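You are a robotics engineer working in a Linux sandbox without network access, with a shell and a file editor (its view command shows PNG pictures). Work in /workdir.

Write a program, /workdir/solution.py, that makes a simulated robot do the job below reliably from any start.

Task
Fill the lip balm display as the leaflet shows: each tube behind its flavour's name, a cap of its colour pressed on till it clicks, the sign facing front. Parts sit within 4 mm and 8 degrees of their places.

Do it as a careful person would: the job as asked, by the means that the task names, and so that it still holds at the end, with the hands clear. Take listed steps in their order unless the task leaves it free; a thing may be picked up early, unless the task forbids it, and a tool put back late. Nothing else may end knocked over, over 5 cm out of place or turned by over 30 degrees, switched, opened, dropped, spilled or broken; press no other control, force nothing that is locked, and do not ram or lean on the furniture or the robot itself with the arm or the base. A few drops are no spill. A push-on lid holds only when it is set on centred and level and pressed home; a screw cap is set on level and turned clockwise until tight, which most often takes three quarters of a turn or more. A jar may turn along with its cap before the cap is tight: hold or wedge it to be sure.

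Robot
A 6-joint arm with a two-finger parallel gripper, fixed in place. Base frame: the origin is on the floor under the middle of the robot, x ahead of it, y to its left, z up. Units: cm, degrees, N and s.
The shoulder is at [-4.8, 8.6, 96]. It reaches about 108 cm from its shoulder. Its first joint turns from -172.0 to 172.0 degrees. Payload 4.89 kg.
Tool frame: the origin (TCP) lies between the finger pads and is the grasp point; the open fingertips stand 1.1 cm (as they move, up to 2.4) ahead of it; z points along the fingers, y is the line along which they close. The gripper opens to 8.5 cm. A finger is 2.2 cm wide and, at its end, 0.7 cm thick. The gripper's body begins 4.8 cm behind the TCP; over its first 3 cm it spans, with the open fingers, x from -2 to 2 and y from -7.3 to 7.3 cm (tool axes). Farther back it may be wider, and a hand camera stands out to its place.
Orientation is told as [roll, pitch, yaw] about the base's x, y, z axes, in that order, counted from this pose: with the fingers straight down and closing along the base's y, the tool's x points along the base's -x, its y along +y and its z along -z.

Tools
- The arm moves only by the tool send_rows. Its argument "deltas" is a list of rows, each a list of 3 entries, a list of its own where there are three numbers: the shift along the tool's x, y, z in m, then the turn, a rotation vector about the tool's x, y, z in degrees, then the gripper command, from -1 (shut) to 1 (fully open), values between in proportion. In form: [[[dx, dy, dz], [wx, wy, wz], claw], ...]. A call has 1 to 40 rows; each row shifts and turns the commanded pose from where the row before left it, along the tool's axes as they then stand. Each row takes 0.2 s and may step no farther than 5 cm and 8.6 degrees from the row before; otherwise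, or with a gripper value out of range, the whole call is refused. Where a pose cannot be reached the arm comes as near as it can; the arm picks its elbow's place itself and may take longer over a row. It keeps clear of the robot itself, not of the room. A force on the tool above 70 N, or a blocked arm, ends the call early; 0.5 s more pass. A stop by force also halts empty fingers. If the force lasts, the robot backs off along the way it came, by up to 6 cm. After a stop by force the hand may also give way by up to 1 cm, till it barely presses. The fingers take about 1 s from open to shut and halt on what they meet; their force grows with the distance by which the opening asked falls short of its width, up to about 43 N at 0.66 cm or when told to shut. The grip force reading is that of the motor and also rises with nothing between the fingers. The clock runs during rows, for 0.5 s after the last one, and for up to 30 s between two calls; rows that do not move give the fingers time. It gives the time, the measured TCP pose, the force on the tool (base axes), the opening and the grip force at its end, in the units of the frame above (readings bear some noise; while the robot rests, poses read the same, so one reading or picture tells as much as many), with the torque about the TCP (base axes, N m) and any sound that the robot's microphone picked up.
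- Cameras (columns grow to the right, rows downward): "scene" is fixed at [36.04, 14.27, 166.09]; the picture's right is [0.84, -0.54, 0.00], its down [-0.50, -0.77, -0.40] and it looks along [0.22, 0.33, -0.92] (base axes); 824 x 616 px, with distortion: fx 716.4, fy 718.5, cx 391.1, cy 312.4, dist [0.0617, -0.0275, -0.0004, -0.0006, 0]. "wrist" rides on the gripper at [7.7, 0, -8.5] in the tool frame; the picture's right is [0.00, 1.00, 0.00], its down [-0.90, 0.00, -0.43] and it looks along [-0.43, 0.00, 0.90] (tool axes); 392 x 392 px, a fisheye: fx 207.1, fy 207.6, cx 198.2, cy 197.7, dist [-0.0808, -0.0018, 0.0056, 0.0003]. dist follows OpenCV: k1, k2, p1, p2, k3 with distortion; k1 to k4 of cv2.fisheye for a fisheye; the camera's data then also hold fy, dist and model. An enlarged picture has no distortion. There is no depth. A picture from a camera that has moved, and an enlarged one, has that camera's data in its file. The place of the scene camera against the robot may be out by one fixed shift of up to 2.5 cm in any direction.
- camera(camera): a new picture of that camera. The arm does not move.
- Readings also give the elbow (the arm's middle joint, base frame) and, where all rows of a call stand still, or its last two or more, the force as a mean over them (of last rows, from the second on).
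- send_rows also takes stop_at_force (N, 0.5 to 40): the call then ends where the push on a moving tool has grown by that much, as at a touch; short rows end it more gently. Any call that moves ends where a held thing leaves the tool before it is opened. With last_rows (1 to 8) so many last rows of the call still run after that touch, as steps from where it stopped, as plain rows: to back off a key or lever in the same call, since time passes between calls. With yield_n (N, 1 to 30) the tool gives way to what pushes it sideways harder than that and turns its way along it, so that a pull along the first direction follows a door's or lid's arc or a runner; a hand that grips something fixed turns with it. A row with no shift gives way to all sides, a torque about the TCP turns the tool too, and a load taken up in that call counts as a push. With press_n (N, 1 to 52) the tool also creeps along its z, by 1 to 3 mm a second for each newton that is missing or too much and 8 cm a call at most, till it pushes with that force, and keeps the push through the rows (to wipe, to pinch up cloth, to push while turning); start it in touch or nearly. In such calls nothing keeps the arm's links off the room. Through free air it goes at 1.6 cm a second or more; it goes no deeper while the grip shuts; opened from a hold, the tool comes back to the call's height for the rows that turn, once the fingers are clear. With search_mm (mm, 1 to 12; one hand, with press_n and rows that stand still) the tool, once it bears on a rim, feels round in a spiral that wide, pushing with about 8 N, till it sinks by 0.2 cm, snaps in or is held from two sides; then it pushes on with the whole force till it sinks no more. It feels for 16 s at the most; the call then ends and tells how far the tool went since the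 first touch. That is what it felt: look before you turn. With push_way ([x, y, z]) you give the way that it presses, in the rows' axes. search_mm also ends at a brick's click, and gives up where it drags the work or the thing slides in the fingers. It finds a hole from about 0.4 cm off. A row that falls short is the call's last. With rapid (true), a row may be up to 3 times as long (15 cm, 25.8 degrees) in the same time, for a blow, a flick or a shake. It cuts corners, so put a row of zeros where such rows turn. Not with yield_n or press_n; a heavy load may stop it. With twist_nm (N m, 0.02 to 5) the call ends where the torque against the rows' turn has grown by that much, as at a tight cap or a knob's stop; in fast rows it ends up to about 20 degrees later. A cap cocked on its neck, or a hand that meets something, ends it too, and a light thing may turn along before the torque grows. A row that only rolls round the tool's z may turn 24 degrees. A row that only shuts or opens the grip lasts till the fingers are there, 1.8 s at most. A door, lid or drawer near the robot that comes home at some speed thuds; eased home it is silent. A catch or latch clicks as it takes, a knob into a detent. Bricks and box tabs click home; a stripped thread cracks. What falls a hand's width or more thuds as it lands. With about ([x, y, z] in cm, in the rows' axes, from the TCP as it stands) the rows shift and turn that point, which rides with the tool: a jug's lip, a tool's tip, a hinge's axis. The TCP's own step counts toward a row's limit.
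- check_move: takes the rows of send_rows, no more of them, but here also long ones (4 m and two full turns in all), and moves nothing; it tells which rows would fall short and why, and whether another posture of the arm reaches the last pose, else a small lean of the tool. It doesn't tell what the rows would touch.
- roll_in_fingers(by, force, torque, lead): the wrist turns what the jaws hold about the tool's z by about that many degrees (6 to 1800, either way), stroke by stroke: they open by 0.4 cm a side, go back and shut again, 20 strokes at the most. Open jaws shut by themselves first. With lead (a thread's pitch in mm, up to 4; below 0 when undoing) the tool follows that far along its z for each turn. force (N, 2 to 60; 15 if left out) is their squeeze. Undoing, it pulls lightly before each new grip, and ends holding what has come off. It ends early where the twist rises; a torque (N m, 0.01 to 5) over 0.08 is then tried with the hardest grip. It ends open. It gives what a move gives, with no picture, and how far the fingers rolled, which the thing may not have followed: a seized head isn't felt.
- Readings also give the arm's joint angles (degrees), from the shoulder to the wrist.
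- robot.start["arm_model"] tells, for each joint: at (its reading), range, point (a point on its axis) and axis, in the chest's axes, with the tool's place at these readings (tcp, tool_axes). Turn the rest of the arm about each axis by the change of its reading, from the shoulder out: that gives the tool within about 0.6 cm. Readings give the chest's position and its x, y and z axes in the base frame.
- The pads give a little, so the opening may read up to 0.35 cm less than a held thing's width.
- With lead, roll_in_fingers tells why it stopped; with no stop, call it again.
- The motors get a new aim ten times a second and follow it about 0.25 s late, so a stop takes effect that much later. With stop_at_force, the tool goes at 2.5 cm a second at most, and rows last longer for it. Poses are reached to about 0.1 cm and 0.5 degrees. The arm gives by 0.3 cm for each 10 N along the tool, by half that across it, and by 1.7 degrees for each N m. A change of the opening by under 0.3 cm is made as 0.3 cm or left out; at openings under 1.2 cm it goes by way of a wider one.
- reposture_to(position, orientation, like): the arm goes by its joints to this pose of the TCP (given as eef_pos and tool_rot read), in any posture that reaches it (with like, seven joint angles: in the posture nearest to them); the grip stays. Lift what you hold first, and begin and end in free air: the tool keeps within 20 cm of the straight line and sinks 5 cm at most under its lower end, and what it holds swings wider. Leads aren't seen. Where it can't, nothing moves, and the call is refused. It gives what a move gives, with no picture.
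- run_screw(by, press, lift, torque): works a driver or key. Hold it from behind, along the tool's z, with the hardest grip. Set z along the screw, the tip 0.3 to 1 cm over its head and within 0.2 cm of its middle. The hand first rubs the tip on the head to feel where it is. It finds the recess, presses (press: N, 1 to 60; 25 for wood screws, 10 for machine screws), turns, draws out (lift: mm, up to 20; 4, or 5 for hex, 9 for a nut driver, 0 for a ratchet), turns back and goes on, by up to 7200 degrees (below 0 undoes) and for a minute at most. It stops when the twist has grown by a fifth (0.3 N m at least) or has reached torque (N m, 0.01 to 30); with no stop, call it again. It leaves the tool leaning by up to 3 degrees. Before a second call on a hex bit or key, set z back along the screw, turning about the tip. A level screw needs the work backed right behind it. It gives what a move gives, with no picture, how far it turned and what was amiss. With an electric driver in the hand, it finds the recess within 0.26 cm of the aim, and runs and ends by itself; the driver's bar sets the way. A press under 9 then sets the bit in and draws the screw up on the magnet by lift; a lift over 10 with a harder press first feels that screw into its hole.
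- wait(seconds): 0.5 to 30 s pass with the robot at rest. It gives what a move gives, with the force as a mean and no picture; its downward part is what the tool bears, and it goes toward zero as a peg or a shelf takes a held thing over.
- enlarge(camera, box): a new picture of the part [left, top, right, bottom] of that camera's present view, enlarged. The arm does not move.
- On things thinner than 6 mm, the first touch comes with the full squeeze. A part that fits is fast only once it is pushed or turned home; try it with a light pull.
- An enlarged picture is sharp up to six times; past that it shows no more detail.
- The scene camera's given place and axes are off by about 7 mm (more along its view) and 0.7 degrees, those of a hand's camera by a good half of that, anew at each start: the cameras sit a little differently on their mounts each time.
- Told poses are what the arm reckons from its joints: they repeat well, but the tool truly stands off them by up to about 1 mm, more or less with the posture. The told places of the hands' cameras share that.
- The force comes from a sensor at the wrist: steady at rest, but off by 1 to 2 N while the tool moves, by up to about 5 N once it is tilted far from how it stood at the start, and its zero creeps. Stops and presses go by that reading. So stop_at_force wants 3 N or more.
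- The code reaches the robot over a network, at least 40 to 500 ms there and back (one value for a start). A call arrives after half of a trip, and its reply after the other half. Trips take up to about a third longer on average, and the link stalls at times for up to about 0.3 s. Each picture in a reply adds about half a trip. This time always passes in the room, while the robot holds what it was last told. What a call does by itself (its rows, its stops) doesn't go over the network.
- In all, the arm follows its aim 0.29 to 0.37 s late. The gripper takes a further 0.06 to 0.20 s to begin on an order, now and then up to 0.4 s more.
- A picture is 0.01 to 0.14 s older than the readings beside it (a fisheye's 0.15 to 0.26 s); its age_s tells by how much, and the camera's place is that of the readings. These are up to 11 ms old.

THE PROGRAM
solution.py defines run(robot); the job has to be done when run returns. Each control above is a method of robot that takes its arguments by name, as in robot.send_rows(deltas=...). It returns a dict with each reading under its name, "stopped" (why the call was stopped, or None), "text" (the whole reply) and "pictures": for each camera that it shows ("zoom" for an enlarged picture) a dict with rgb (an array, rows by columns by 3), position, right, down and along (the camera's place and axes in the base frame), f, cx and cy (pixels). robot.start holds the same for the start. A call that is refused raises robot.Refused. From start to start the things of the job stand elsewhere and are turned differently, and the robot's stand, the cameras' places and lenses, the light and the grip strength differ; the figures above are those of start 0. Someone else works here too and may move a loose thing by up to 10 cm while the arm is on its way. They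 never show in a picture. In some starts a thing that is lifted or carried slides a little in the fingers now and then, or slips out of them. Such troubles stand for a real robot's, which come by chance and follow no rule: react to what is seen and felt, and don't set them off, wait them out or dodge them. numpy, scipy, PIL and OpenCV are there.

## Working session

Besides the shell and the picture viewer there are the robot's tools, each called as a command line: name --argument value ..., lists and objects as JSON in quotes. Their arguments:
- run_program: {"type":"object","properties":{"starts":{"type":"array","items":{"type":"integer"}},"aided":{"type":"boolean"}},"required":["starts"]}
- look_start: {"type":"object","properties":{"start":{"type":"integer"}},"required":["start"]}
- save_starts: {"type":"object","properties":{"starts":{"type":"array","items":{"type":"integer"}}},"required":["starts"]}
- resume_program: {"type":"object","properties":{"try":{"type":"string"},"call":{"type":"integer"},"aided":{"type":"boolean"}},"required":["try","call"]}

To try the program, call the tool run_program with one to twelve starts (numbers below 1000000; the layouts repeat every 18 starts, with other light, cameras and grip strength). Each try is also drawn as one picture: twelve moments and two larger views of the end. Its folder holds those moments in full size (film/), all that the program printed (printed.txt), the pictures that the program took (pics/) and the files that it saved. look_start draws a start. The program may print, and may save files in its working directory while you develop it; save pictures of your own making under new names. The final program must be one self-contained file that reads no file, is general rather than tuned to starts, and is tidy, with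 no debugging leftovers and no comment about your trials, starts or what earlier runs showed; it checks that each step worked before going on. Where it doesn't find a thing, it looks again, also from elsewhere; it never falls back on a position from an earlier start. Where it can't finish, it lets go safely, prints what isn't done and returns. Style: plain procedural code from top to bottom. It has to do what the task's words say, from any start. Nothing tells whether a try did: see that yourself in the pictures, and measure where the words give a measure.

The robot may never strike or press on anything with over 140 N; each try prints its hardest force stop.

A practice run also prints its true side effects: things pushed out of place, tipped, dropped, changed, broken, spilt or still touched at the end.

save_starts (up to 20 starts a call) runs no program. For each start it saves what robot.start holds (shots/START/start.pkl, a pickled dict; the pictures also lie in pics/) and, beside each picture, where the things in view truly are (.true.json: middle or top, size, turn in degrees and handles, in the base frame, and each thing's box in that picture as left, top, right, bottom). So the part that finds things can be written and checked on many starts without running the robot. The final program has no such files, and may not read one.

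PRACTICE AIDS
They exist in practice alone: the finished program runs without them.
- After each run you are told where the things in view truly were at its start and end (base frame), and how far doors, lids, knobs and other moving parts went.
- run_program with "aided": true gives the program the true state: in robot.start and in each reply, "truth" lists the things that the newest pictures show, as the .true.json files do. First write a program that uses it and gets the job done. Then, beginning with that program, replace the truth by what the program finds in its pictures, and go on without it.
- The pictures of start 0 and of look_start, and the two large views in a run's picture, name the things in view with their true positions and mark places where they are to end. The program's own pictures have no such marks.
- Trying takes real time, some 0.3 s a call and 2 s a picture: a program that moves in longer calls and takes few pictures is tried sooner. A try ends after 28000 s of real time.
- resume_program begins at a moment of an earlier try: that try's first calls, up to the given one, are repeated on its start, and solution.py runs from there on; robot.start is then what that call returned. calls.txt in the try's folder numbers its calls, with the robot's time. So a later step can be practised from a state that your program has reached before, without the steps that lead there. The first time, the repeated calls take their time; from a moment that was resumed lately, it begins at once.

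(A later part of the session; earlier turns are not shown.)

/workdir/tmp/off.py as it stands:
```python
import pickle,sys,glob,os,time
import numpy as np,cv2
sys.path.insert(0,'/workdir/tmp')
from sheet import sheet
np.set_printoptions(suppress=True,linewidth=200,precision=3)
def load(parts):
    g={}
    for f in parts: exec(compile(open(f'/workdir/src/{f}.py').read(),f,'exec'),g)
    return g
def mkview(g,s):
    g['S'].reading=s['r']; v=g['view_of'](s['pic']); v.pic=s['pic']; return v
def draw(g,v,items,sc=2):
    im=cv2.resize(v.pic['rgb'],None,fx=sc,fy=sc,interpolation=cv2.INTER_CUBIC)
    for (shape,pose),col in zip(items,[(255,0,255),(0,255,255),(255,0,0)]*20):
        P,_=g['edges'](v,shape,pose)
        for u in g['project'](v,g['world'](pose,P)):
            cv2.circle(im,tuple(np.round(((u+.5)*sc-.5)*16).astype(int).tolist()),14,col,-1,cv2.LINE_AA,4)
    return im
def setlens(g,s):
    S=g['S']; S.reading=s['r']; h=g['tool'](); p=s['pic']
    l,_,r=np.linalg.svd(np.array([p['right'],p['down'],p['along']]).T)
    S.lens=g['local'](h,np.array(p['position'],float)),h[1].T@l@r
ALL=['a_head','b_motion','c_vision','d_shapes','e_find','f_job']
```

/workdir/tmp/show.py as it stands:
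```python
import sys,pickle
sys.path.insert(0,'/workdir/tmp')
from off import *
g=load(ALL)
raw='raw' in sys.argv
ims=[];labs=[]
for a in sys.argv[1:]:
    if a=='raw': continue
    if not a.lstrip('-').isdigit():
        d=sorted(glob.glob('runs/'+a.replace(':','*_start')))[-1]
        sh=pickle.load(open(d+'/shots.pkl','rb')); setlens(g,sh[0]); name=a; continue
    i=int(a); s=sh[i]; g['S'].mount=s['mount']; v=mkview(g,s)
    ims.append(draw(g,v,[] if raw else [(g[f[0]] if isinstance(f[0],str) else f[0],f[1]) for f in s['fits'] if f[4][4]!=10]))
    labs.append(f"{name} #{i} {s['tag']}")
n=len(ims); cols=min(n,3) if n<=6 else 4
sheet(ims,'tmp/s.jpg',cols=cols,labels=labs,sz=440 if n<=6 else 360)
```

run_program --starts '[117,118,120,121,124,131,133,1003,2004,3005,4006,5007]'

```text
start 117: the program ran to its end; ended at 952 s after 538 calls; force stops 0; side effects: none; picture: runs/014_start117/film.png
truly, at the start (base frame, cm): lip balm display middle [65.8, 46.5, 78.2], turned -80.0 degrees; mint lip balm middle [48.9, 65.6, 77.6], turned -91.0 degrees; mint lip balm middle [44.2, 61.1, 77.6], turned -41.0 degrees; mint lip balm middle [53.6, 70.1, 77.6], turned 9.0 degrees; rose lip balm middle [44.4, 70.3, 77.6], turned -91.0 degrees; rose lip balm middle [48.8, 61.0, 77.6], turned -41.0 degrees; rose lip balm middle [53.5, 65.5, 77.6], turned 9.0 degrees; honey lip balm middle [44.3, 65.7, 77.6], turned -91.0 degrees; honey lip balm middle [49.0, 70.2, 77.6], turned -41.0 degrees; honey lip balm middle [53.4, 60.9, 77.6], turned 9.0 degrees; display sign middle [70.7, 21.2, 78.0], turned -87.0 degrees; green cap middle [44.5, 22.8, 75.3], turned -104.0 degrees; green cap middle [50.5, 29.8, 75.3], turned -104.0 degrees; green cap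 middle [53.5, 24.8, 75.3], turned -104.0 degrees; pink cap middle [45.5, 26.8, 75.3], turned -104.0 degrees; pink cap middle [54.5, 28.8, 75.3], turned -104.0 degrees
truly, at the end (base frame, cm): lip balm display middle [65.8, 46.5, 78.2], turned -80.0 degrees; mint lip balm middle [63.5, 51.3, 79.7], turned -118.0 degrees; mint lip balm middle [67.9, 52.0, 80.9], turned -70.0 degrees; mint lip balm middle [59.2, 50.4, 78.5], turned -25.0 degrees; rose lip balm middle [64.3, 46.3, 79.7], turned -125.0 degrees; rose lip balm middle [68.7, 47.1, 80.9], turned -69.0 degrees; rose lip balm middle [60.0, 45.6, 78.5], turned -21.0 degrees; honey lip balm middle [69.6, 42.1, 80.9], turned -120.0 degrees; honey lip balm middle [60.8, 40.6, 78.5], turned -83.0 degrees; honey lip balm middle [65.2, 41.4, 79.7], turned -20.0 degrees; display sign middle [72.3, 47.6, 84.4], turned -80.0 degrees; green cap middle [67.9, 52.0, 83.6], turned -108.0 degrees; green cap middle [63.5, 51.3, 82.4], turned -95.0 degrees; green cap middle [59.2, 50.4, 81.2], turned -117.0 degrees; pink cap middle [68.7, 47.1, 83.6], turned -103.0 degrees; pink cap middle [60.0, 45.6, 81.2], turned -88.0 degrees
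real 457 cpu 30

start 118: the program ran to its end; ended at 921 s after 511 calls; force stops 0; side effects: none; picture: runs/014_start118/film.png
truly, at the start (base frame, cm): lip balm display middle [64.8, 48.5, 78.2], turned -81.0 degrees; mint lip balm middle [49.4, 68.8, 77.6], turned -91.0 degrees; mint lip balm middle [44.7, 64.3, 77.6], turned -41.0 degrees; mint lip balm middle [54.0, 73.4, 77.6], turned 9.0 degrees; rose lip balm middle [44.8, 73.5, 77.6], turned -91.0 degrees; rose lip balm middle [49.3, 64.2, 77.6], turned -41.0 degrees; rose lip balm middle [54.0, 68.8, 77.6], turned 9.0 degrees; honey lip balm middle [44.8, 68.9, 77.6], turned -91.0 degrees; honey lip balm middle [49.4, 73.4, 77.6], turned -41.0 degrees; honey lip balm middle [53.9, 64.2, 77.6], turned 9.0 degrees; display sign middle [70.2, 26.8, 78.0], turned -107.0 degrees; green cap middle [48.0, 23.3, 75.3], turned -94.0 degrees; green cap middle [52.8, 31.3, 75.3], turned -94.0 degrees; green cap middle [56.6, 26.8, 75.3], turned -94.0 degrees; pink cap middle [48.3, 27.4, 75.3], turned -94.0 degrees; pink cap middle [56.9, 30.9, 75.3], turned -94.0 degrees
truly, at the end (base frame, cm): lip balm display middle [64.8, 48.5, 78.2], turned -81.0 degrees; mint lip balm middle [62.6, 53.3, 79.7], turned -119.0 degrees; mint lip balm middle [66.9, 53.9, 80.9], turned -69.0 degrees; mint lip balm middle [58.2, 52.4, 78.5], turned -15.0 degrees; rose lip balm middle [63.4, 48.3, 79.7], turned -119.0 degrees; rose lip balm middle [67.7, 49.0, 80.9], turned -69.0 degrees; rose lip balm middle [59.0, 47.6, 78.5], turned -18.0 degrees; honey lip balm middle [68.6, 44.1, 80.9], turned -120.0 degrees; honey lip balm middle [59.8, 42.7, 78.5], turned -89.0 degrees; honey lip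 balm middle [64.2, 43.4, 79.7], turned -18.0 degrees; display sign middle [71.4, 49.6, 84.4], turned -80.0 degrees; green cap middle [66.9, 53.9, 83.6], turned -123.0 degrees; green cap middle [62.6, 53.3, 82.4], turned -91.0 degrees; green cap middle [58.2, 52.4, 81.2], turned -88.0 degrees; pink cap middle [67.7, 49.0, 83.6], turned -123.0 degrees; pink cap middle [59.0, 47.6, 81.2], turned -88.0 degrees
real 447 cpu 31

start 120: the program ran to its end; ended at 881 s after 524 calls; force stops 0; side effects: none; picture: runs/014_start120/film.png
truly, at the start (base frame, cm): lip balm display middle [62.0, 44.2, 78.2], turned -88.0 degrees; mint lip balm middle [56.9, 61.5, 77.6], turned -91.0 degrees; mint lip balm middle [52.2, 57.0, 77.6], turned -41.0 degrees; mint lip balm middle [61.7, 66.0, 77.6], turned 9.0 degrees; rose lip balm middle [52.5, 66.2, 77.6], turned -91.0 degrees; rose lip balm middle [56.8, 56.9, 77.6], turned -41.0 degrees; rose lip balm middle [61.5, 61.4, 77.6], turned 9.0 degrees; honey lip balm middle [52.3, 61.6, 77.6], turned -91.0 degrees; honey lip balm middle [57.1, 66.1, 77.6], turned -41.0 degrees; honey lip balm middle [61.4, 56.8, 77.6], turned 9.0 degrees; display sign middle [67.4, 25.7, 78.0], turned -93.0 degrees; green cap middle [42.3, 22.4, 75.3], turned -92.0 degrees; green cap middle [46.7, 30.6, 75.3], turned -92.0 degrees; green cap middle [50.7, 26.3, 75.3], turned -92.0 degrees; pink cap middle [42.5, 26.6, 75.3], turned -92.0 degrees; pink cap middle [50.9, 30.5, 75.3], turned -92.0 degrees
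truly, at the end (base frame, cm): lip balm display middle [62.0, 44.2, 78.2], turned -88.0 degrees; mint lip balm middle [60.4, 49.2, 79.7], turned -136.0 degrees; mint lip balm middle [64.8, 49.4, 80.9], turned -87.0 degrees; mint lip balm middle [56.0, 49.1, 78.5], turned -37.0 degrees; rose lip balm middle [60.6, 44.2, 79.7], turned -136.0 degrees; rose lip balm middle [65.0, 44.4, 80.9], turned -74.0 degrees; rose lip balm middle [56.2, 44.0, 78.5], turned -19.0 degrees; honey lip balm middle [65.1, 39.3, 80.9], turned -135.0 degrees; honey lip balm middle [56.3, 39.1, 78.5], turned -87.0 degrees; honey lip balm middle [60.7, 39.2, 79.7], turned -52.0 degrees; display sign middle [68.6, 44.4, 84.4], turned -88.0 degrees; green cap middle [64.8, 49.4, 83.6], turned -137.0 degrees; green cap middle [60.4, 49.2, 82.4], turned -107.0 degrees; green cap middle [56.0, 49.1, 81.2], turned -77.0 degrees; pink cap middle [65.0, 44.4, 83.6], turned -47.0 degrees; pink cap middle [60.6, 44.2, 82.4], turned -107.0 degrees
Trying again: the rose cap is no longer where it was.
real 447 cpu 32

start 121: the program ran to its end; ended at 878 s after 516 calls; force stops 0; side effects: none; picture: runs/014_start121/film.png
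truly, at the start (base frame, cm): lip balm display middle [73.2, 43.0, 78.2], turned -87.0 degrees; mint lip balm middle [54.1, 61.4, 77.6], turned -94.0 degrees; mint lip balm middle [49.2, 57.1, 77.6], turned -44.0 degrees; mint lip balm middle [59.1, 65.6, 77.6], turned 6.0 degrees; rose lip balm middle [49.9, 66.3, 77.6], turned -94.0 degrees; rose lip balm middle [53.8, 56.8, 77.6], turned -44.0 degrees; rose lip balm middle [58.7, 61.1, 77.6], turned 6.0 degrees; honey lip balm middle [49.6, 61.7, 77.6], turned -94.0 degrees; honey lip balm middle [54.5, 66.0, 77.6], turned -44.0 degrees; honey lip balm middle [58.4, 56.5, 77.6], turned 6.0 degrees; display sign middle [72.2, 23.3, 78.0], turned -64.0 degrees; green cap middle [50.7, 16.6, 75.3], turned -88.0 degrees; green cap middle [54.5, 25.0, 75.3], turned -88.0 degrees; green cap middle [58.8, 21.0, 75.3], turned -88.0 degrees; pink cap middle [50.5, 20.7, 75.3], turned -88.0 degrees; pink cap middle [58.6, 25.2, 75.3], turned -88.0 degrees
truly, at the end (base frame, cm): lip balm display middle [73.2, 43.0, 78.2], turned -87.0 degrees; mint lip balm middle [71.5, 47.9, 79.7], turned -139.0 degrees; mint lip balm middle [75.9, 48.2, 80.9], turned -90.0 degrees; mint lip balm middle [67.1, 47.7, 78.5], turned -40.0 degrees; rose lip balm middle [71.7, 43.0, 79.7], turned -125.0 degrees; rose lip balm middle [76.2, 43.2, 80.9], turned -74.0 degrees; rose lip balm middle [67.3, 42.7, 78.5], turned -27.0 degrees; honey lip balm middle [76.4, 38.2, 80.9], turned -140.0 degrees; honey lip balm middle [67.6, 37.7, 78.5], turned -90.0 degrees; honey lip balm middle [72.0, 38.0, 79.7], turned -25.0 degrees; display sign middle [79.8, 43.3, 84.4], turned -87.0 degrees; green cap middle [75.9, 48.2, 83.6], turned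 -133.0 degrees; green cap middle [71.5, 47.9, 82.4], turned -104.0 degrees; green cap middle [67.1, 47.7, 81.2], turned -104.0 degrees; pink cap middle [76.2, 43.2, 83.6], turned -133.0 degrees; pink cap middle [67.3, 42.7, 81.2], turned -92.0 degrees
real 447 cpu 32

start 124: the program ran to its end; ended at 693 s after 436 calls; force stops 0; side effects: none; picture: runs/014_start124/film.png
truly, at the start (base frame, cm): lip balm display middle [64.1, 30.4, 78.2], turned -90.0 degrees; mint lip balm middle [42.6, 44.9, 77.6], turned -96.0 degrees; mint lip balm middle [37.5, 40.9, 77.6], turned -46.0 degrees; mint lip balm middle [47.7, 49.0, 77.6], turned 4.0 degrees; rose lip balm middle [38.5, 50.0, 77.6], turned -96.0 degrees; rose lip balm middle [42.1, 40.4, 77.6], turned -46.0 degrees; rose lip balm middle [47.2, 44.5, 77.6], turned 4.0 degrees; honey lip balm middle [38.0, 45.4, 77.6], turned -96.0 degrees; honey lip balm middle [43.1, 49.5, 77.6], turned -46.0 degrees; honey lip balm middle [46.7, 39.9, 77.6], turned 4.0 degrees; display sign middle [63.9, 10.9, 78.0], turned -111.0 degrees; green cap middle [41.2, 17.0, 75.3], turned -76.0 degrees; green cap middle [43.3, 26.0, 75.3], turned -76.0 degrees; green cap middle [48.3, 23.0, 75.3], turned -76.0 degrees; pink cap middle [40.3, 21.0, 75.3], turned -76.0 degrees; pink cap middle [47.3, 27.0, 75.3], turned -76.0 degrees
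truly, at the end (base frame, cm): lip balm display middle [64.1, 30.4, 78.2], turned -90.0 degrees; mint lip balm middle [62.6, 35.5, 79.7], turned -141.0 degrees; mint lip balm middle [67.1, 35.4, 80.9], turned -91.0 degrees; mint lip balm middle [47.7, 49.0, 77.6], turned 4.0 degrees; rose lip balm middle [62.6, 30.5, 79.7], turned -142.0 degrees; rose lip balm middle [67.0, 30.3, 80.9], turned -91.0 degrees; rose lip balm middle [47.2, 44.5, 77.6], turned 4.0 degrees; honey lip balm middle [67.0, 25.4, 80.9], turned -141.0 degrees; honey lip balm middle [43.1, 49.5, 77.6], turned -46.0 degrees; honey lip balm middle [62.6, 25.4, 79.7], turned -42.0 degrees; display sign middle [70.7, 30.4, 84.4], turned -90.0 degrees; green cap middle [67.1, 35.4, 83.6], turned -46.0 degrees; green cap middle [62.6, 35.5, 82.4], turned -122.0 degrees; green cap middle [48.3, 23.0, 75.3], turned -76.0 degrees; pink cap middle [67.0, 30.3, 83.6], turned -47.0 degrees; pink cap middle [47.3, 27.0, 75.3], turned -76.0 degrees
Trying again: the mint tube is no longer where it was.
Trying again: the mint tube is no longer where it was.
Trying again: the mint tube is no longer where it was.
Trying again: the mint tube is no longer where it was.
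Trying again: the mint tube is no longer where it was.
Trying again: the mint tube is no longer where it was.
Trying again: the mint tube is no longer where it was.
Trying again: the mint tube is no longer where it was.
Stopped: the mint tube could not be seated. Not done: mint tube at [-5.  -5.9], rose tube at [ 0.  -5.9], honey tube at [ 5.  -5.9], mint cap at [-5.  -5.9], rose cap at [ 0.  -5.9], honey cap at [ 5.  -5.9]
real 345 cpu 28

start 131: the program ran to its end; ended at 864 s after 514 calls; force stops 0; side effects: none; picture: runs/014_start131/film.png
truly, at the start (base frame, cm): lip balm display middle [65.8, 41.1, 78.2], turned -105.0 degrees; mint lip balm middle [66.9, 61.4, 77.6], turned -84.0 degrees; mint lip balm middle [62.8, 56.4, 77.6], turned -34.0 degrees; mint lip balm middle [71.0, 66.5, 77.6], turned 16.0 degrees; rose lip balm middle [61.8, 65.5, 77.6], turned -84.0 degrees; rose lip balm middle [67.4, 56.9, 77.6], turned -34.0 degrees; rose lip balm middle [71.5, 61.9, 77.6], turned 16.0 degrees; honey lip balm middle [62.3, 60.9, 77.6], turned -84.0 degrees; honey lip balm middle [66.4, 66.0, 77.6], turned -34.0 degrees; honey lip balm middle [72.0, 57.4, 77.6], turned 16.0 degrees; display sign middle [73.2, 16.5, 78.0], turned -105.0 degrees; green cap middle [49.4, 14.9, 75.3], turned -95.0 degrees; green cap middle [54.2, 22.8, 75.3], turned -95.0 degrees; green cap middle [58.0, 18.3, 75.3], turned -95.0 degrees; pink cap middle [49.7, 19.0, 75.3], turned -95.0 degrees; pink cap middle [58.3, 22.4, 75.3], turned -95.0 degrees
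truly, at the end (base frame, cm): lip balm display middle [65.8, 41.1, 78.2], turned -105.0 degrees; mint lip balm middle [65.7, 46.3, 79.7], turned -117.0 degrees; mint lip balm middle [69.9, 45.2, 80.9], turned -95.0 degrees; mint lip balm middle [61.4, 47.5, 78.5], turned -18.0 degrees; rose lip balm middle [64.3, 41.6, 79.7], turned -147.0 degrees; rose lip balm middle [68.6, 40.4, 80.9], turned -95.0 degrees; rose lip balm middle [60.1, 42.7, 78.5], turned -30.0 degrees; honey lip balm middle [67.3, 35.6, 80.9], turned -146.0 degrees; honey lip balm middle [58.8, 37.9, 78.5], turned -98.0 degrees; honey lip balm middle [63.1, 36.7, 79.7], turned -15.0 degrees; display sign middle [72.2, 39.4, 84.4], turned -105.0 degrees; green cap middle [69.9, 45.2, 83.6], turned -159.0 degrees; green cap middle [65.7, 46.3, 82.4], turned -115.0 degrees; green cap middle [61.4, 47.5, 81.2], turned -115.0 degrees; pink cap middle [68.6, 40.4, 83.6], turned -72.0 degrees; pink cap middle [60.1, 42.7, 81.2], turned -81.0 degrees
real 431 cpu 31

start 133: the program ran to its end; ended at 834 s after 445 calls; force stops 0; side effects: none; picture: runs/014_start133/film.png
truly, at the start (base frame, cm): lip balm display middle [66.2, 39.9, 78.2], turned -77.0 degrees; mint lip balm middle [54.4, 60.0, 77.6], turned -69.0 degrees; mint lip balm middle [51.8, 54.1, 77.6], turned -19.0 degrees; mint lip balm middle [57.1, 65.9, 77.6], turned 31.0 degrees; rose lip balm middle [48.5, 62.7, 77.6], turned -69.0 degrees; rose lip balm middle [56.1, 55.7, 77.6], turned -19.0 degrees; rose lip balm middle [58.8, 61.6, 77.6], turned 31.0 degrees; honey lip balm middle [50.1, 58.4, 77.6], turned -69.0 degrees; honey lip balm middle [52.8, 64.3, 77.6], turned -19.0 degrees;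 honey lip balm middle [60.4, 57.3, 77.6], turned 31.0 degrees; display sign middle [70.0, 17.1, 78.0], turned -115.0 degrees; green cap middle [49.0, 16.2, 75.3], turned -97.0 degrees; green cap middle [54.1, 23.9, 75.3], turned -97.0 degrees; green cap middle [57.7, 19.3, 75.3], turned -97.0 degrees; pink cap middle [49.5, 20.3, 75.3], turned -97.0 degrees; pink cap middle [58.2, 23.4, 75.3], turned -97.0 degrees
truly, at the end (base frame, cm): lip balm display middle [66.2, 39.9, 78.2], turned -77.0 degrees; mint lip balm middle [63.7, 44.5, 79.7], turned -87.0 degrees; mint lip balm middle [68.0, 45.5, 80.9], turned -35.0 degrees; mint lip balm middle [59.4, 43.5, 78.5], turned -1.0 degrees; rose lip balm middle [58.6, 50.6, 74.8], turned -163.0 degrees; rose lip balm middle [69.1, 40.5, 80.9], turned -35.0 degrees; rose lip balm middle [64.8, 39.5, 79.7], turned 12.0 degrees; honey lip balm middle [70.2, 35.6, 80.9], turned -86.0 degrees; honey lip balm middle [52.8, 64.3, 77.6], turned -19.0 degrees; honey lip balm middle [65.8, 34.7, 79.7], turned -1.0 degrees; display sign middle [72.7, 41.3, 84.4], turned -77.0 degrees; green cap middle [68.0, 45.5, 83.6], turned -130.0 degrees; green cap middle [63.7, 44.5, 82.4], turned -116.0 degrees; green cap middle [57.7, 19.3, 75.3], turned -97.0 degrees; pink cap middle [69.1, 40.5, 83.6], turned -41.0 degrees; pink cap middle [58.2, 23.4, 75.3], turned -97.0 degrees
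Trying again: stopped in row 7: the held thing left the tool; the commanded pose is now the measured one.
Stopped: no rose tube was found. Not done: rose tube at [ 0.  -5.9], honey tube at [ 5.  -5.9], mint cap at [-5.  -5.9], rose cap at [ 0.  -5.9], honey cap at [ 5.  -5.9]
real 393 cpu 28

start 1003: the program ran to its end; ended at 899 s after 504 calls; force stops 0; side effects: none; picture: runs/014_start1003/film.png
truly, at the start (base frame, cm): lip balm display middle [73.2, 43.1, 78.2], turned -87.0 degrees; mint lip balm middle [54.1, 61.4, 77.6], turned -94.0 degrees; mint lip balm middle [49.2, 57.2, 77.6], turned -44.0 degrees; mint lip balm middle [59.0, 65.7, 77.6], turned 6.0 degrees; rose lip balm middle [49.9, 66.3, 77.6], turned -94.0 degrees; rose lip balm middle [53.8, 56.8, 77.6], turned -44.0 degrees; rose lip balm middle [58.7, 61.1, 77.6], turned 6.0 degrees; honey lip balm middle [49.5, 61.7, 77.6], turned -94.0 degrees; honey lip balm middle [54.4, 66.0, 77.6], turned -44.0 degrees; honey lip balm middle [58.4, 56.5, 77.6], turned 6.0 degrees; display sign middle [72.2, 23.3, 78.0], turned -64.0 degrees; green cap middle [50.6, 16.6, 75.3], turned -88.0 degrees; green cap middle [54.5, 25.0, 75.3], turned -88.0 degrees; green cap middle [58.8, 21.1, 75.3], turned -88.0 degrees; pink cap middle [50.5, 20.8, 75.3], turned -88.0 degrees; pink cap middle [58.6, 25.2, 75.3], turned -88.0 degrees
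truly, at the end (base frame, cm): lip balm display middle [73.2, 43.1, 78.2], turned -87.0 degrees; mint lip balm middle [71.5, 48.0, 79.7], turned -139.0 degrees; mint lip balm middle [75.9, 48.2, 80.9], turned -89.0 degrees; mint lip balm middle [67.1, 47.8, 78.5], turned -39.0 degrees; rose lip balm middle [71.7, 43.0, 79.7], turned -124.0 degrees; rose lip balm middle [76.1, 43.2, 80.9], turned -43.0 degrees; rose lip balm middle [67.3, 42.8, 78.5], turned -3.0 degrees; honey lip balm middle [76.4, 38.2, 80.9], turned -140.0 degrees; honey lip balm middle [67.6, 37.7, 78.5], turned -88.0 degrees; honey lip balm middle [72.0, 38.0, 79.7], turned -24.0 degrees; display sign middle [79.8, 43.3, 84.4], turned -87.0 degrees; green cap middle [75.9, 48.2, 83.6], turned -133.0 degrees; green cap middle [71.5, 48.0, 82.4], turned -103.0 degrees; green cap middle [67.1, 47.8, 81.2], turned -102.0 degrees; pink cap middle [76.1, 43.2, 83.6], turned -133.0 degrees; pink cap middle [67.3, 42.8, 81.2], turned -91.0 degrees
real 436 cpu 31

start 2004: the program ran to its end; ended at 840 s after 517 calls; force stops 0; side effects: none; picture: runs/014_start2004/film.png
truly, at the start (base frame, cm): lip balm display middle [64.3, 40.9, 78.2], turned -110.0 degrees; mint lip balm middle [59.3, 60.3, 77.6], turned -93.0 degrees; mint lip balm middle [54.5, 56.0, 77.6], turned -43.0 degrees; mint lip balm middle [64.1, 64.7, 77.6], turned 7.0 degrees; rose lip balm middle [55.0, 65.2, 77.6], turned -93.0 degrees; rose lip balm middle [59.1, 55.8, 77.6], turned -43.0 degrees; rose lip balm middle [63.9, 60.1, 77.6], turned 7.0 degrees; honey lip balm middle [54.7, 60.6, 77.6], turned -93.0 degrees; honey lip balm middle [59.6, 64.9, 77.6], turned -43.0 degrees; honey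 lip balm middle [63.7, 55.5, 77.6], turned 7.0 degrees; display sign middle [66.1, 19.1, 78.0], turned -86.0 degrees; green cap middle [45.7, 16.6, 75.3], turned -102.0 degrees; green cap middle [51.4, 23.8, 75.3], turned -102.0 degrees; green cap middle [54.6, 18.9, 75.3], turned -102.0 degrees; pink cap middle [46.5, 20.6, 75.3], turned -102.0 degrees; pink cap middle [55.5, 23.0, 75.3], turned -102.0 degrees
truly, at the end (base frame, cm): lip balm display middle [64.3, 40.9, 78.2], turned -110.0 degrees; mint lip balm middle [64.6, 46.2, 79.7], turned -149.0 degrees; mint lip balm middle [68.7, 44.7, 80.9], turned -104.0 degrees; mint lip balm middle [60.4, 47.6, 78.5], turned -56.0 degrees; rose lip balm middle [62.9, 41.4, 79.7], turned -157.0 degrees; rose lip balm middle [67.1, 39.9, 80.9], turned -101.0 degrees; rose lip balm middle [58.7, 43.0, 78.5], turned -54.0 degrees; honey lip balm middle [65.3, 35.2, 80.9], turned -155.0 degrees; honey lip balm middle [57.1, 38.2, 78.5], turned -102.0 degrees; honey lip balm middle [61.2, 36.8, 79.7], turned -53.0 degrees; display sign middle [70.5, 38.6, 84.4], turned -110.0 degrees; green cap middle [68.7, 44.7, 83.6], turned -84.0 degrees; green cap middle [64.6, 46.2, 82.4], turned -89.0 degrees; green cap middle [60.4, 47.6, 81.2], turned -128.0 degrees; pink cap middle [67.1, 39.9, 83.6], turned -133.0 degrees; pink cap middle [58.7, 43.0, 81.2], turned -86.0 degrees
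real 435 cpu 35

start 3005: the program ran to its end; ended at 971 s after 517 calls; force stops 0; side effects: none; picture: runs/014_start3005/film.png
truly, at the start (base frame, cm): lip balm display middle [69.6, 31.1, 78.2], turned -98.0 degrees; mint lip balm middle [76.0, 50.2, 77.6], turned -82.0 degrees; mint lip balm middle [72.1, 45.0, 77.6], turned -32.0 degrees; mint lip balm middle [79.9, 55.4, 77.6], turned 18.0 degrees; rose lip balm middle [70.8, 54.1, 77.6], turned -82.0 degrees; rose lip balm middle [76.7, 45.6, 77.6], turned -32.0 degrees; rose lip balm middle [80.6, 50.9, 77.6], turned 18.0 degrees; honey lip balm middle [71.5, 49.5, 77.6], turned -82.0 degrees; honey lip balm middle [75.3, 54.7, 77.6], turned -32.0 degrees; honey lip balm middle [81.2, 46.3, 77.6], turned 18.0 degrees; display sign middle [73.4, 9.2, 78.0], turned -84.0 degrees; green cap middle [56.6, 4.5, 75.3], turned -86.0 degrees; green cap middle [60.2, 13.1, 75.3], turned -86.0 degrees; green cap middle [64.6, 9.2, 75.3], turned -86.0 degrees; pink cap middle [56.4, 8.7, 75.3], turned -86.0 degrees; pink cap middle [64.4, 13.3, 75.3], turned -86.0 degrees
truly, at the end (base frame, cm): lip balm display middle [69.6, 31.1, 78.2], turned -98.0 degrees; mint lip balm middle [68.8, 36.3, 79.7], turned -146.0 degrees; mint lip balm middle [73.1, 35.7, 80.9], turned -63.0 degrees; mint lip balm middle [64.4, 36.9, 78.5], turned 2.0 degrees; rose lip balm middle [68.1, 31.3, 79.7], turned -130.0 degrees; rose lip balm middle [72.5, 30.8, 80.9], turned -48.0 degrees; rose lip balm middle [63.7, 31.9, 78.5], turned -9.0 degrees; honey lip balm middle [71.8, 25.8, 80.9], turned -76.0 degrees; honey lip balm middle [63.1, 27.0, 78.5], turned -50.0 degrees; honey lip balm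 middle [67.4, 26.4, 79.7], turned 2.0 degrees; display sign middle [76.2, 30.1, 84.4], turned -98.0 degrees; green cap middle [73.1, 35.7, 83.6], turned -64.0 degrees; green cap middle [68.8, 36.3, 82.4], turned -133.0 degrees; green cap middle [64.4, 36.9, 81.2], turned -28.0 degrees; pink cap middle [72.5, 30.8, 83.6], turned -57.0 degrees; pink cap middle [63.7, 31.9, 81.2], turned -91.0 degrees
real 471 cpu 41

start 4006: the program ran to its end; ended at 814 s after 512 calls; force stops 0; side effects: none; picture: runs/014_start4006/film.png
truly, at the start (base frame, cm): lip balm display middle [64.8, 48.5, 78.2], turned -81.0 degrees; mint lip balm middle [49.3, 68.8, 77.6], turned -91.0 degrees; mint lip balm middle [44.7, 64.3, 77.6], turned -41.0 degrees; mint lip balm middle [54.0, 73.4, 77.6], turned 9.0 degrees; rose lip balm middle [44.8, 73.5, 77.6], turned -91.0 degrees; rose lip balm middle [49.3, 64.2, 77.6], turned -41.0 degrees; rose lip balm middle [53.9, 68.8, 77.6], turned 9.0 degrees; honey lip balm middle [44.7, 68.9, 77.6], turned -91.0 degrees; honey lip balm middle [49.4, 73.4, 77.6], turned -41.0 degrees; honey lip balm middle [53.9, 64.2, 77.6], turned 9.0 degrees; display sign middle [70.2, 26.8, 78.0], turned -107.0 degrees; green cap middle [48.0, 23.3, 75.3], turned -94.0 degrees; green cap middle [52.8, 31.3, 75.3], turned -94.0 degrees; green cap middle [56.6, 26.8, 75.3], turned -94.0 degrees; pink cap middle [48.3, 27.5, 75.3], turned -94.0 degrees; pink cap middle [56.9, 31.0, 75.3], turned -94.0 degrees
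truly, at the end (base frame, cm): lip balm display middle [64.8, 48.5, 78.2], turned -81.0 degrees; mint lip balm middle [62.6, 53.3, 79.7], turned -121.0 degrees; mint lip balm middle [66.9, 54.0, 80.9], turned -66.0 degrees; mint lip balm middle [58.2, 52.5, 78.5], turned -20.0 degrees; rose lip balm middle [63.3, 48.3, 79.7], turned -121.0 degrees; rose lip balm middle [67.7, 49.0, 80.9], turned -66.0 degrees; rose lip balm middle [58.9, 47.6, 78.5], turned -21.0 degrees; honey lip balm middle [68.5, 44.1, 80.9], turned -121.0 degrees; honey lip balm middle [59.8, 42.6, 78.5], turned -89.0 degrees; honey lip balm middle [64.2, 43.3, 79.7], turned -19.0 degrees; display sign middle [71.4, 49.6, 84.4], turned -81.0 degrees; green cap middle [66.9, 54.0, 83.6], turned -124.0 degrees; green cap middle [62.6, 53.3, 82.4], turned -94.0 degrees; green cap middle [58.2, 52.5, 81.2], turned -94.0 degrees; pink cap middle [67.7, 49.0, 83.6], turned -125.0 degrees; pink cap middle [58.9, 47.6, 81.2], turned -91.0 degrees
real 424 cpu 40

start 5007: the program ran to its end; ended at 980 s after 519 calls; force stops 0; side effects: none; picture: runs/014_start5007/film.png
truly, at the start (base frame, cm): lip balm display middle [62.3, 34.6, 78.2], turned 174.0 degrees; mint lip balm middle [43.2, 48.2, 77.6], turned -89.0 degrees; mint lip balm middle [38.7, 43.5, 77.6], turned -39.0 degrees; mint lip balm middle [47.7, 52.9, 77.6], turned 11.0 degrees; rose lip balm middle [38.5, 52.7, 77.6], turned -89.0 degrees; rose lip balm middle [43.3, 43.6, 77.6], turned -39.0 degrees; rose lip balm middle [47.8, 48.3, 77.6], turned 11.0 degrees; honey lip balm middle [38.6, 48.1, 77.6], turned -89.0 degrees; honey lip balm middle [43.1, 52.8, 77.6], turned -39.0 degrees; honey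 lip balm middle [47.9, 43.7, 77.6], turned 11.0 degrees; display sign middle [64.8, 13.5, 78.0], turned -113.0 degrees; green cap middle [39.2, 12.2, 75.3], turned -103.0 degrees; green cap middle [45.0, 19.3, 75.3], turned -103.0 degrees; green cap middle [48.1, 14.4, 75.3], turned -103.0 degrees; pink cap middle [40.1, 16.2, 75.3], turned -103.0 degrees; pink cap middle [49.1, 18.4, 75.3], turned -103.0 degrees
truly, at the end (base frame, cm): lip balm display middle [62.3, 34.6, 78.2], turned 174.0 degrees; mint lip balm middle [67.4, 35.6, 79.7], turned -42.0 degrees; mint lip balm middle [67.0, 31.3, 80.9], turned -170.0 degrees; mint lip balm middle [67.9, 40.0, 78.5], turned 82.0 degrees; rose lip balm middle [62.4, 36.1, 79.7], turned -53.0 degrees; rose lip balm middle [62.0, 31.7, 80.9], turned -173.0 degrees; rose lip balm middle [62.9, 40.5, 78.5], turned 56.0 degrees; honey lip balm middle [57.0, 32.2, 80.9], turned 137.0 degrees; honey lip balm middle [57.9, 41.0, 78.5], turned 6.0 degrees; honey lip balm middle [57.5, 36.6, 79.7], turned 55.0 degrees; display sign middle [61.5, 28.1, 84.4], turned 174.0 degrees; green cap middle [67.0, 31.3, 83.6], turned 57.0 degrees; green cap middle [67.4, 35.6, 82.4], turned -81.0 degrees; green cap middle [67.9, 40.0, 81.2], turned -113.0 degrees; pink cap middle [62.0, 31.7, 83.6], turned 22.0 degrees; pink cap middle [62.9, 40.5, 81.2], turned -73.0 degrees
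real 470 cpu 34
```

```bash
cd /workdir; python3 tmp/stats.py 014
```

```text
locate_display ?             n 242 med 0.64 low 0.42(2004#121) 0.43(2004#96) 0.44(2004#111) dmax [0.21, 0.23, 0.54]
calibrate DISPLAY            n  60 med 0.81 low 0.74(2004#5) 0.74(2004#6) 0.74(2004#7) dmax [1.36, 0.87, 0.65]
centre_on_fingers ?          n  12 med 0.85 low 0.64(131#8) 0.71(5007#8) 0.73(3005#8) dmax [0.0, 0.1, 0.0]
find_sign SIGN_IN_REST       n  14 med 0.69 low 0.20(118#10) 0.35(2004#10) 0.62(4006#10) dmax [0.87, 0.55, 0.59]
pick_sign SIGN               n  24 med 0.83 low 0.58(3005#12) 0.64(4006#12) 0.67(117#12) dmax [0.16, 0.1, 0.14]
measure_entry ?              n  12 med 0.72 low 0.63(4006#14) 0.66(1003#14) 0.70(2004#15) dmax [0.04, 0.03, 0.06]
stands_at SIGN               n  12 med 0.81 low 0.71(4006#16) 0.75(3005#16) 0.77(2004#17) dmax [0.12, 0.28, 0.17]
pick_round TUBE_HEAD         n 112 med 0.71 low 0.08(124#100) 0.09(124#94) 0.09(124#96) dmax [0.41, 0.68, 0.44]
measure_entry HOLE           n 104 med 0.76 low 0.49(133#95) 0.60(4006#71) 0.61(3005#103) dmax [0.09, 0.13, 0.02]
measure_held TUBE            n 104 med 0.67 low 0.19(133#95) 0.52(3005#76) 0.53(3005#103) dmax [0.07, 0.05, 0.06]
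stands_at TUBE_HEAD          n 103 med 0.79 low 0.66(3005#104) 0.66(3005#109) 0.66(4006#102) dmax [0.14, 0.16, 0.23]
pick_round CAP               n 103 med 0.77 low 0.02(120#82) 0.53(3005#84) 0.55(3005#116) dmax [0.8, 0.31, 0.53]
measure_entry TUBE_HEAD      n 102 med 0.75 low 0.60(3005#81) 0.60(4006#81) 0.61(3005#86) dmax [0.15, 0.14, 0.08]
measure_held CAP             n 102 med 0.61 low 0.24(5007#91) 0.31(3005#118) 0.35(5007#116) dmax [0.11, 0.03, 0.07]
stands_at CAP                n 103 med 0.64 low 0.38(3005#87) 0.41(3005#124) 0.42(3005#119) dmax [0.22, 0.24, 0.28]
120 cr-2 530  Trying again: the rose cap is no longer where it was.; 124 tm-6 604  Trying again: the mint tube is no longer where it was.; 124 tm-6 616  Trying again: the mint tube is no longer where it was.; 124 tm-6 628  Trying again: the mint tube is no longer where it was.; 124 tm-6 639  Trying again: the mint tube is no longer where it was.; 124 tm-6 651  Trying again: the mint tube is no longer where it was.; 124 tm-6 663  Trying again: the mint tube is no longer where it was.; 124 tm-6 675  Trying again: the mint tube is no longer where it was.; 124 tm-6 686  Trying again: the mint tube is no longer where it was.; 124 tm-6 686  Stopped: the mint tube could not be seated. Not done: mint tube a; 131 tm-6 push9; 133 tr-2 483   !!send stopped in row 7: the held thing left the tool; the comma; 133 tr-2 483  Trying again: stopped in row 7: the held thing left the tool; the; 133 tm-6 push9; 133 tm-6 try2; 133 tm-6 push9; 133 tr-6 827  Stopped: no rose tube was found. Not done: rose tube at [ 0.  -5.; 2004 sd7 push9
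```

```bash
cd /workdir; grep -A4 "== tm-6" runs/014_start124/log.txt | cut -c1-140; grep -B4 -A3 '!!' runs/014_start133/log.txt | cut -c1-190; grep -A22 "== tm-6" runs/014_start133/log.txt | tail -17 | cut -c1-130; python3 tmp/show.py 014:124 93 94 014:133 95 96 014:5007 91 014:3005 118 87 014:133 -1
```

```text
594 == tm-6
599   #93 parts m(46,48) r(47,45) h(43,50)
604   #94 pick_round TUBE_HEAD like 0.09 at [46.38, 48.08, 74.5] d [0.41, 0.51, 0.07] rot [0.0, 0.0, 0.0]
604 PRINT Trying again: the mint tube is no longer where it was.
611   #95 parts m(46,47) r(47,45) h(43,50)
467   #65 pick_round TUBE_HEAD like 0.74 at [48.56, 62.73, 74.45] d [0.06, 0.02, 0.06] rot [0.0, 0.0, 0.0]
469   settle [-0.03, -0.04, 0.03] [-0.14, 0.01, -0.08] stretch 65.98
473   sink 5.17 8 False z 79.95 foot  F [0.2, 0.1, 0.0] open 2.76 
479   took [48.56, 62.73, 74.45] head 42.38 tilt 0 open 1.52 34.5
483   !!send stopped in row 7: the held thing left the tool; the commanded pose is now the measured one thud [60.94, 44.93, 94.66] 0.0
483 PRINT Trying again: stopped in row 7: the held thing left the tool; the commanded pose is now the measured one.
490   #66 parts m(57,66) r(59,62) h(53,64) h(61,57)
494   #67 pick_round TUBE_HEAD like 0.74 at [58.82, 61.65, 74.43] d [-0.0, -0.02, 0.04] rot [0.0, 0.0, 0.0]
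769   #93 locate_display ? like 0.56 at [66.18, 39.91, 73.92] d [-0.0, -0.01, -0.04] rot [0.0, 0.0, 0.0]
772   #94 measure_entry HOLE like 0.71 at [59.4, 43.51, 77.3] d [0.04, 0.04, -0.02] rot [0.0, 0.0, 0.0]
772   #94 measure_held TUBE like 0.74 at [59.28, 43.55, 80.71] d [0.03, -0.01, -0.01] rot [-0.0, -0.1, -0.0]
772   held [-0.07, -0.01, 5.6] [0.1, -0.4, 0.3] []
772   entry ([59.4, 43.51, 77.3], [0.04, 0.04, 1.98]) 
778   settle [0.01, 0.03, -0.0] [0.01, -0.07, -0.01] stretch 58.8
781   sink 2.7 4 True z 82.55 foot [59.43, 43.57, 76.95] F [0.1, 0.2, 0.9] open 1.4 
783   sink 2.0 9 True z 82.55 foot [59.46, 43.58, 76.95] F [0.3, 0.2, 1.1] open 1.4 
786   #95 measure_entry HOLE like 0.49 at [59.41, 43.51, 77.32] d [0.04, 0.05, 0.0] rot [0.0, 0.0, 0.0]
786   #95 measure_held TUBE like 0.19 at [59.25, 43.46, 80.76] d [-0.06, 0.01, 0.05] rot [0.0, 0.5, -0.0]
786   held [0.04, -0.01, 6.87] [0.1, -1.2, 0.3] []
786   entry ([59.41, 43.51, 77.32], [0.04, 0.05, 2.0]) 
794   settle [-0.01, 0.01, -0.0] [-0.01, 0.03, -0.01] stretch 59.58
799   sink 2.7 4 True z 82.59 foot [59.37, 43.5, 75.72] F [0.4, -0.2, 0.5] open 1.4 
802   sink 2.0 9 True z 82.59 foot [59.38, 43.51, 75.72] F [0.4, -0.1, 0.7] open 1.4 
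805   #96 stands_at TUBE_HEAD like 0.81 at [59.48, 43.52, 75.31] d [0.05, 0.12, -0.01] rot [-0.0, 0.0, -0.0]
805   -> None
```

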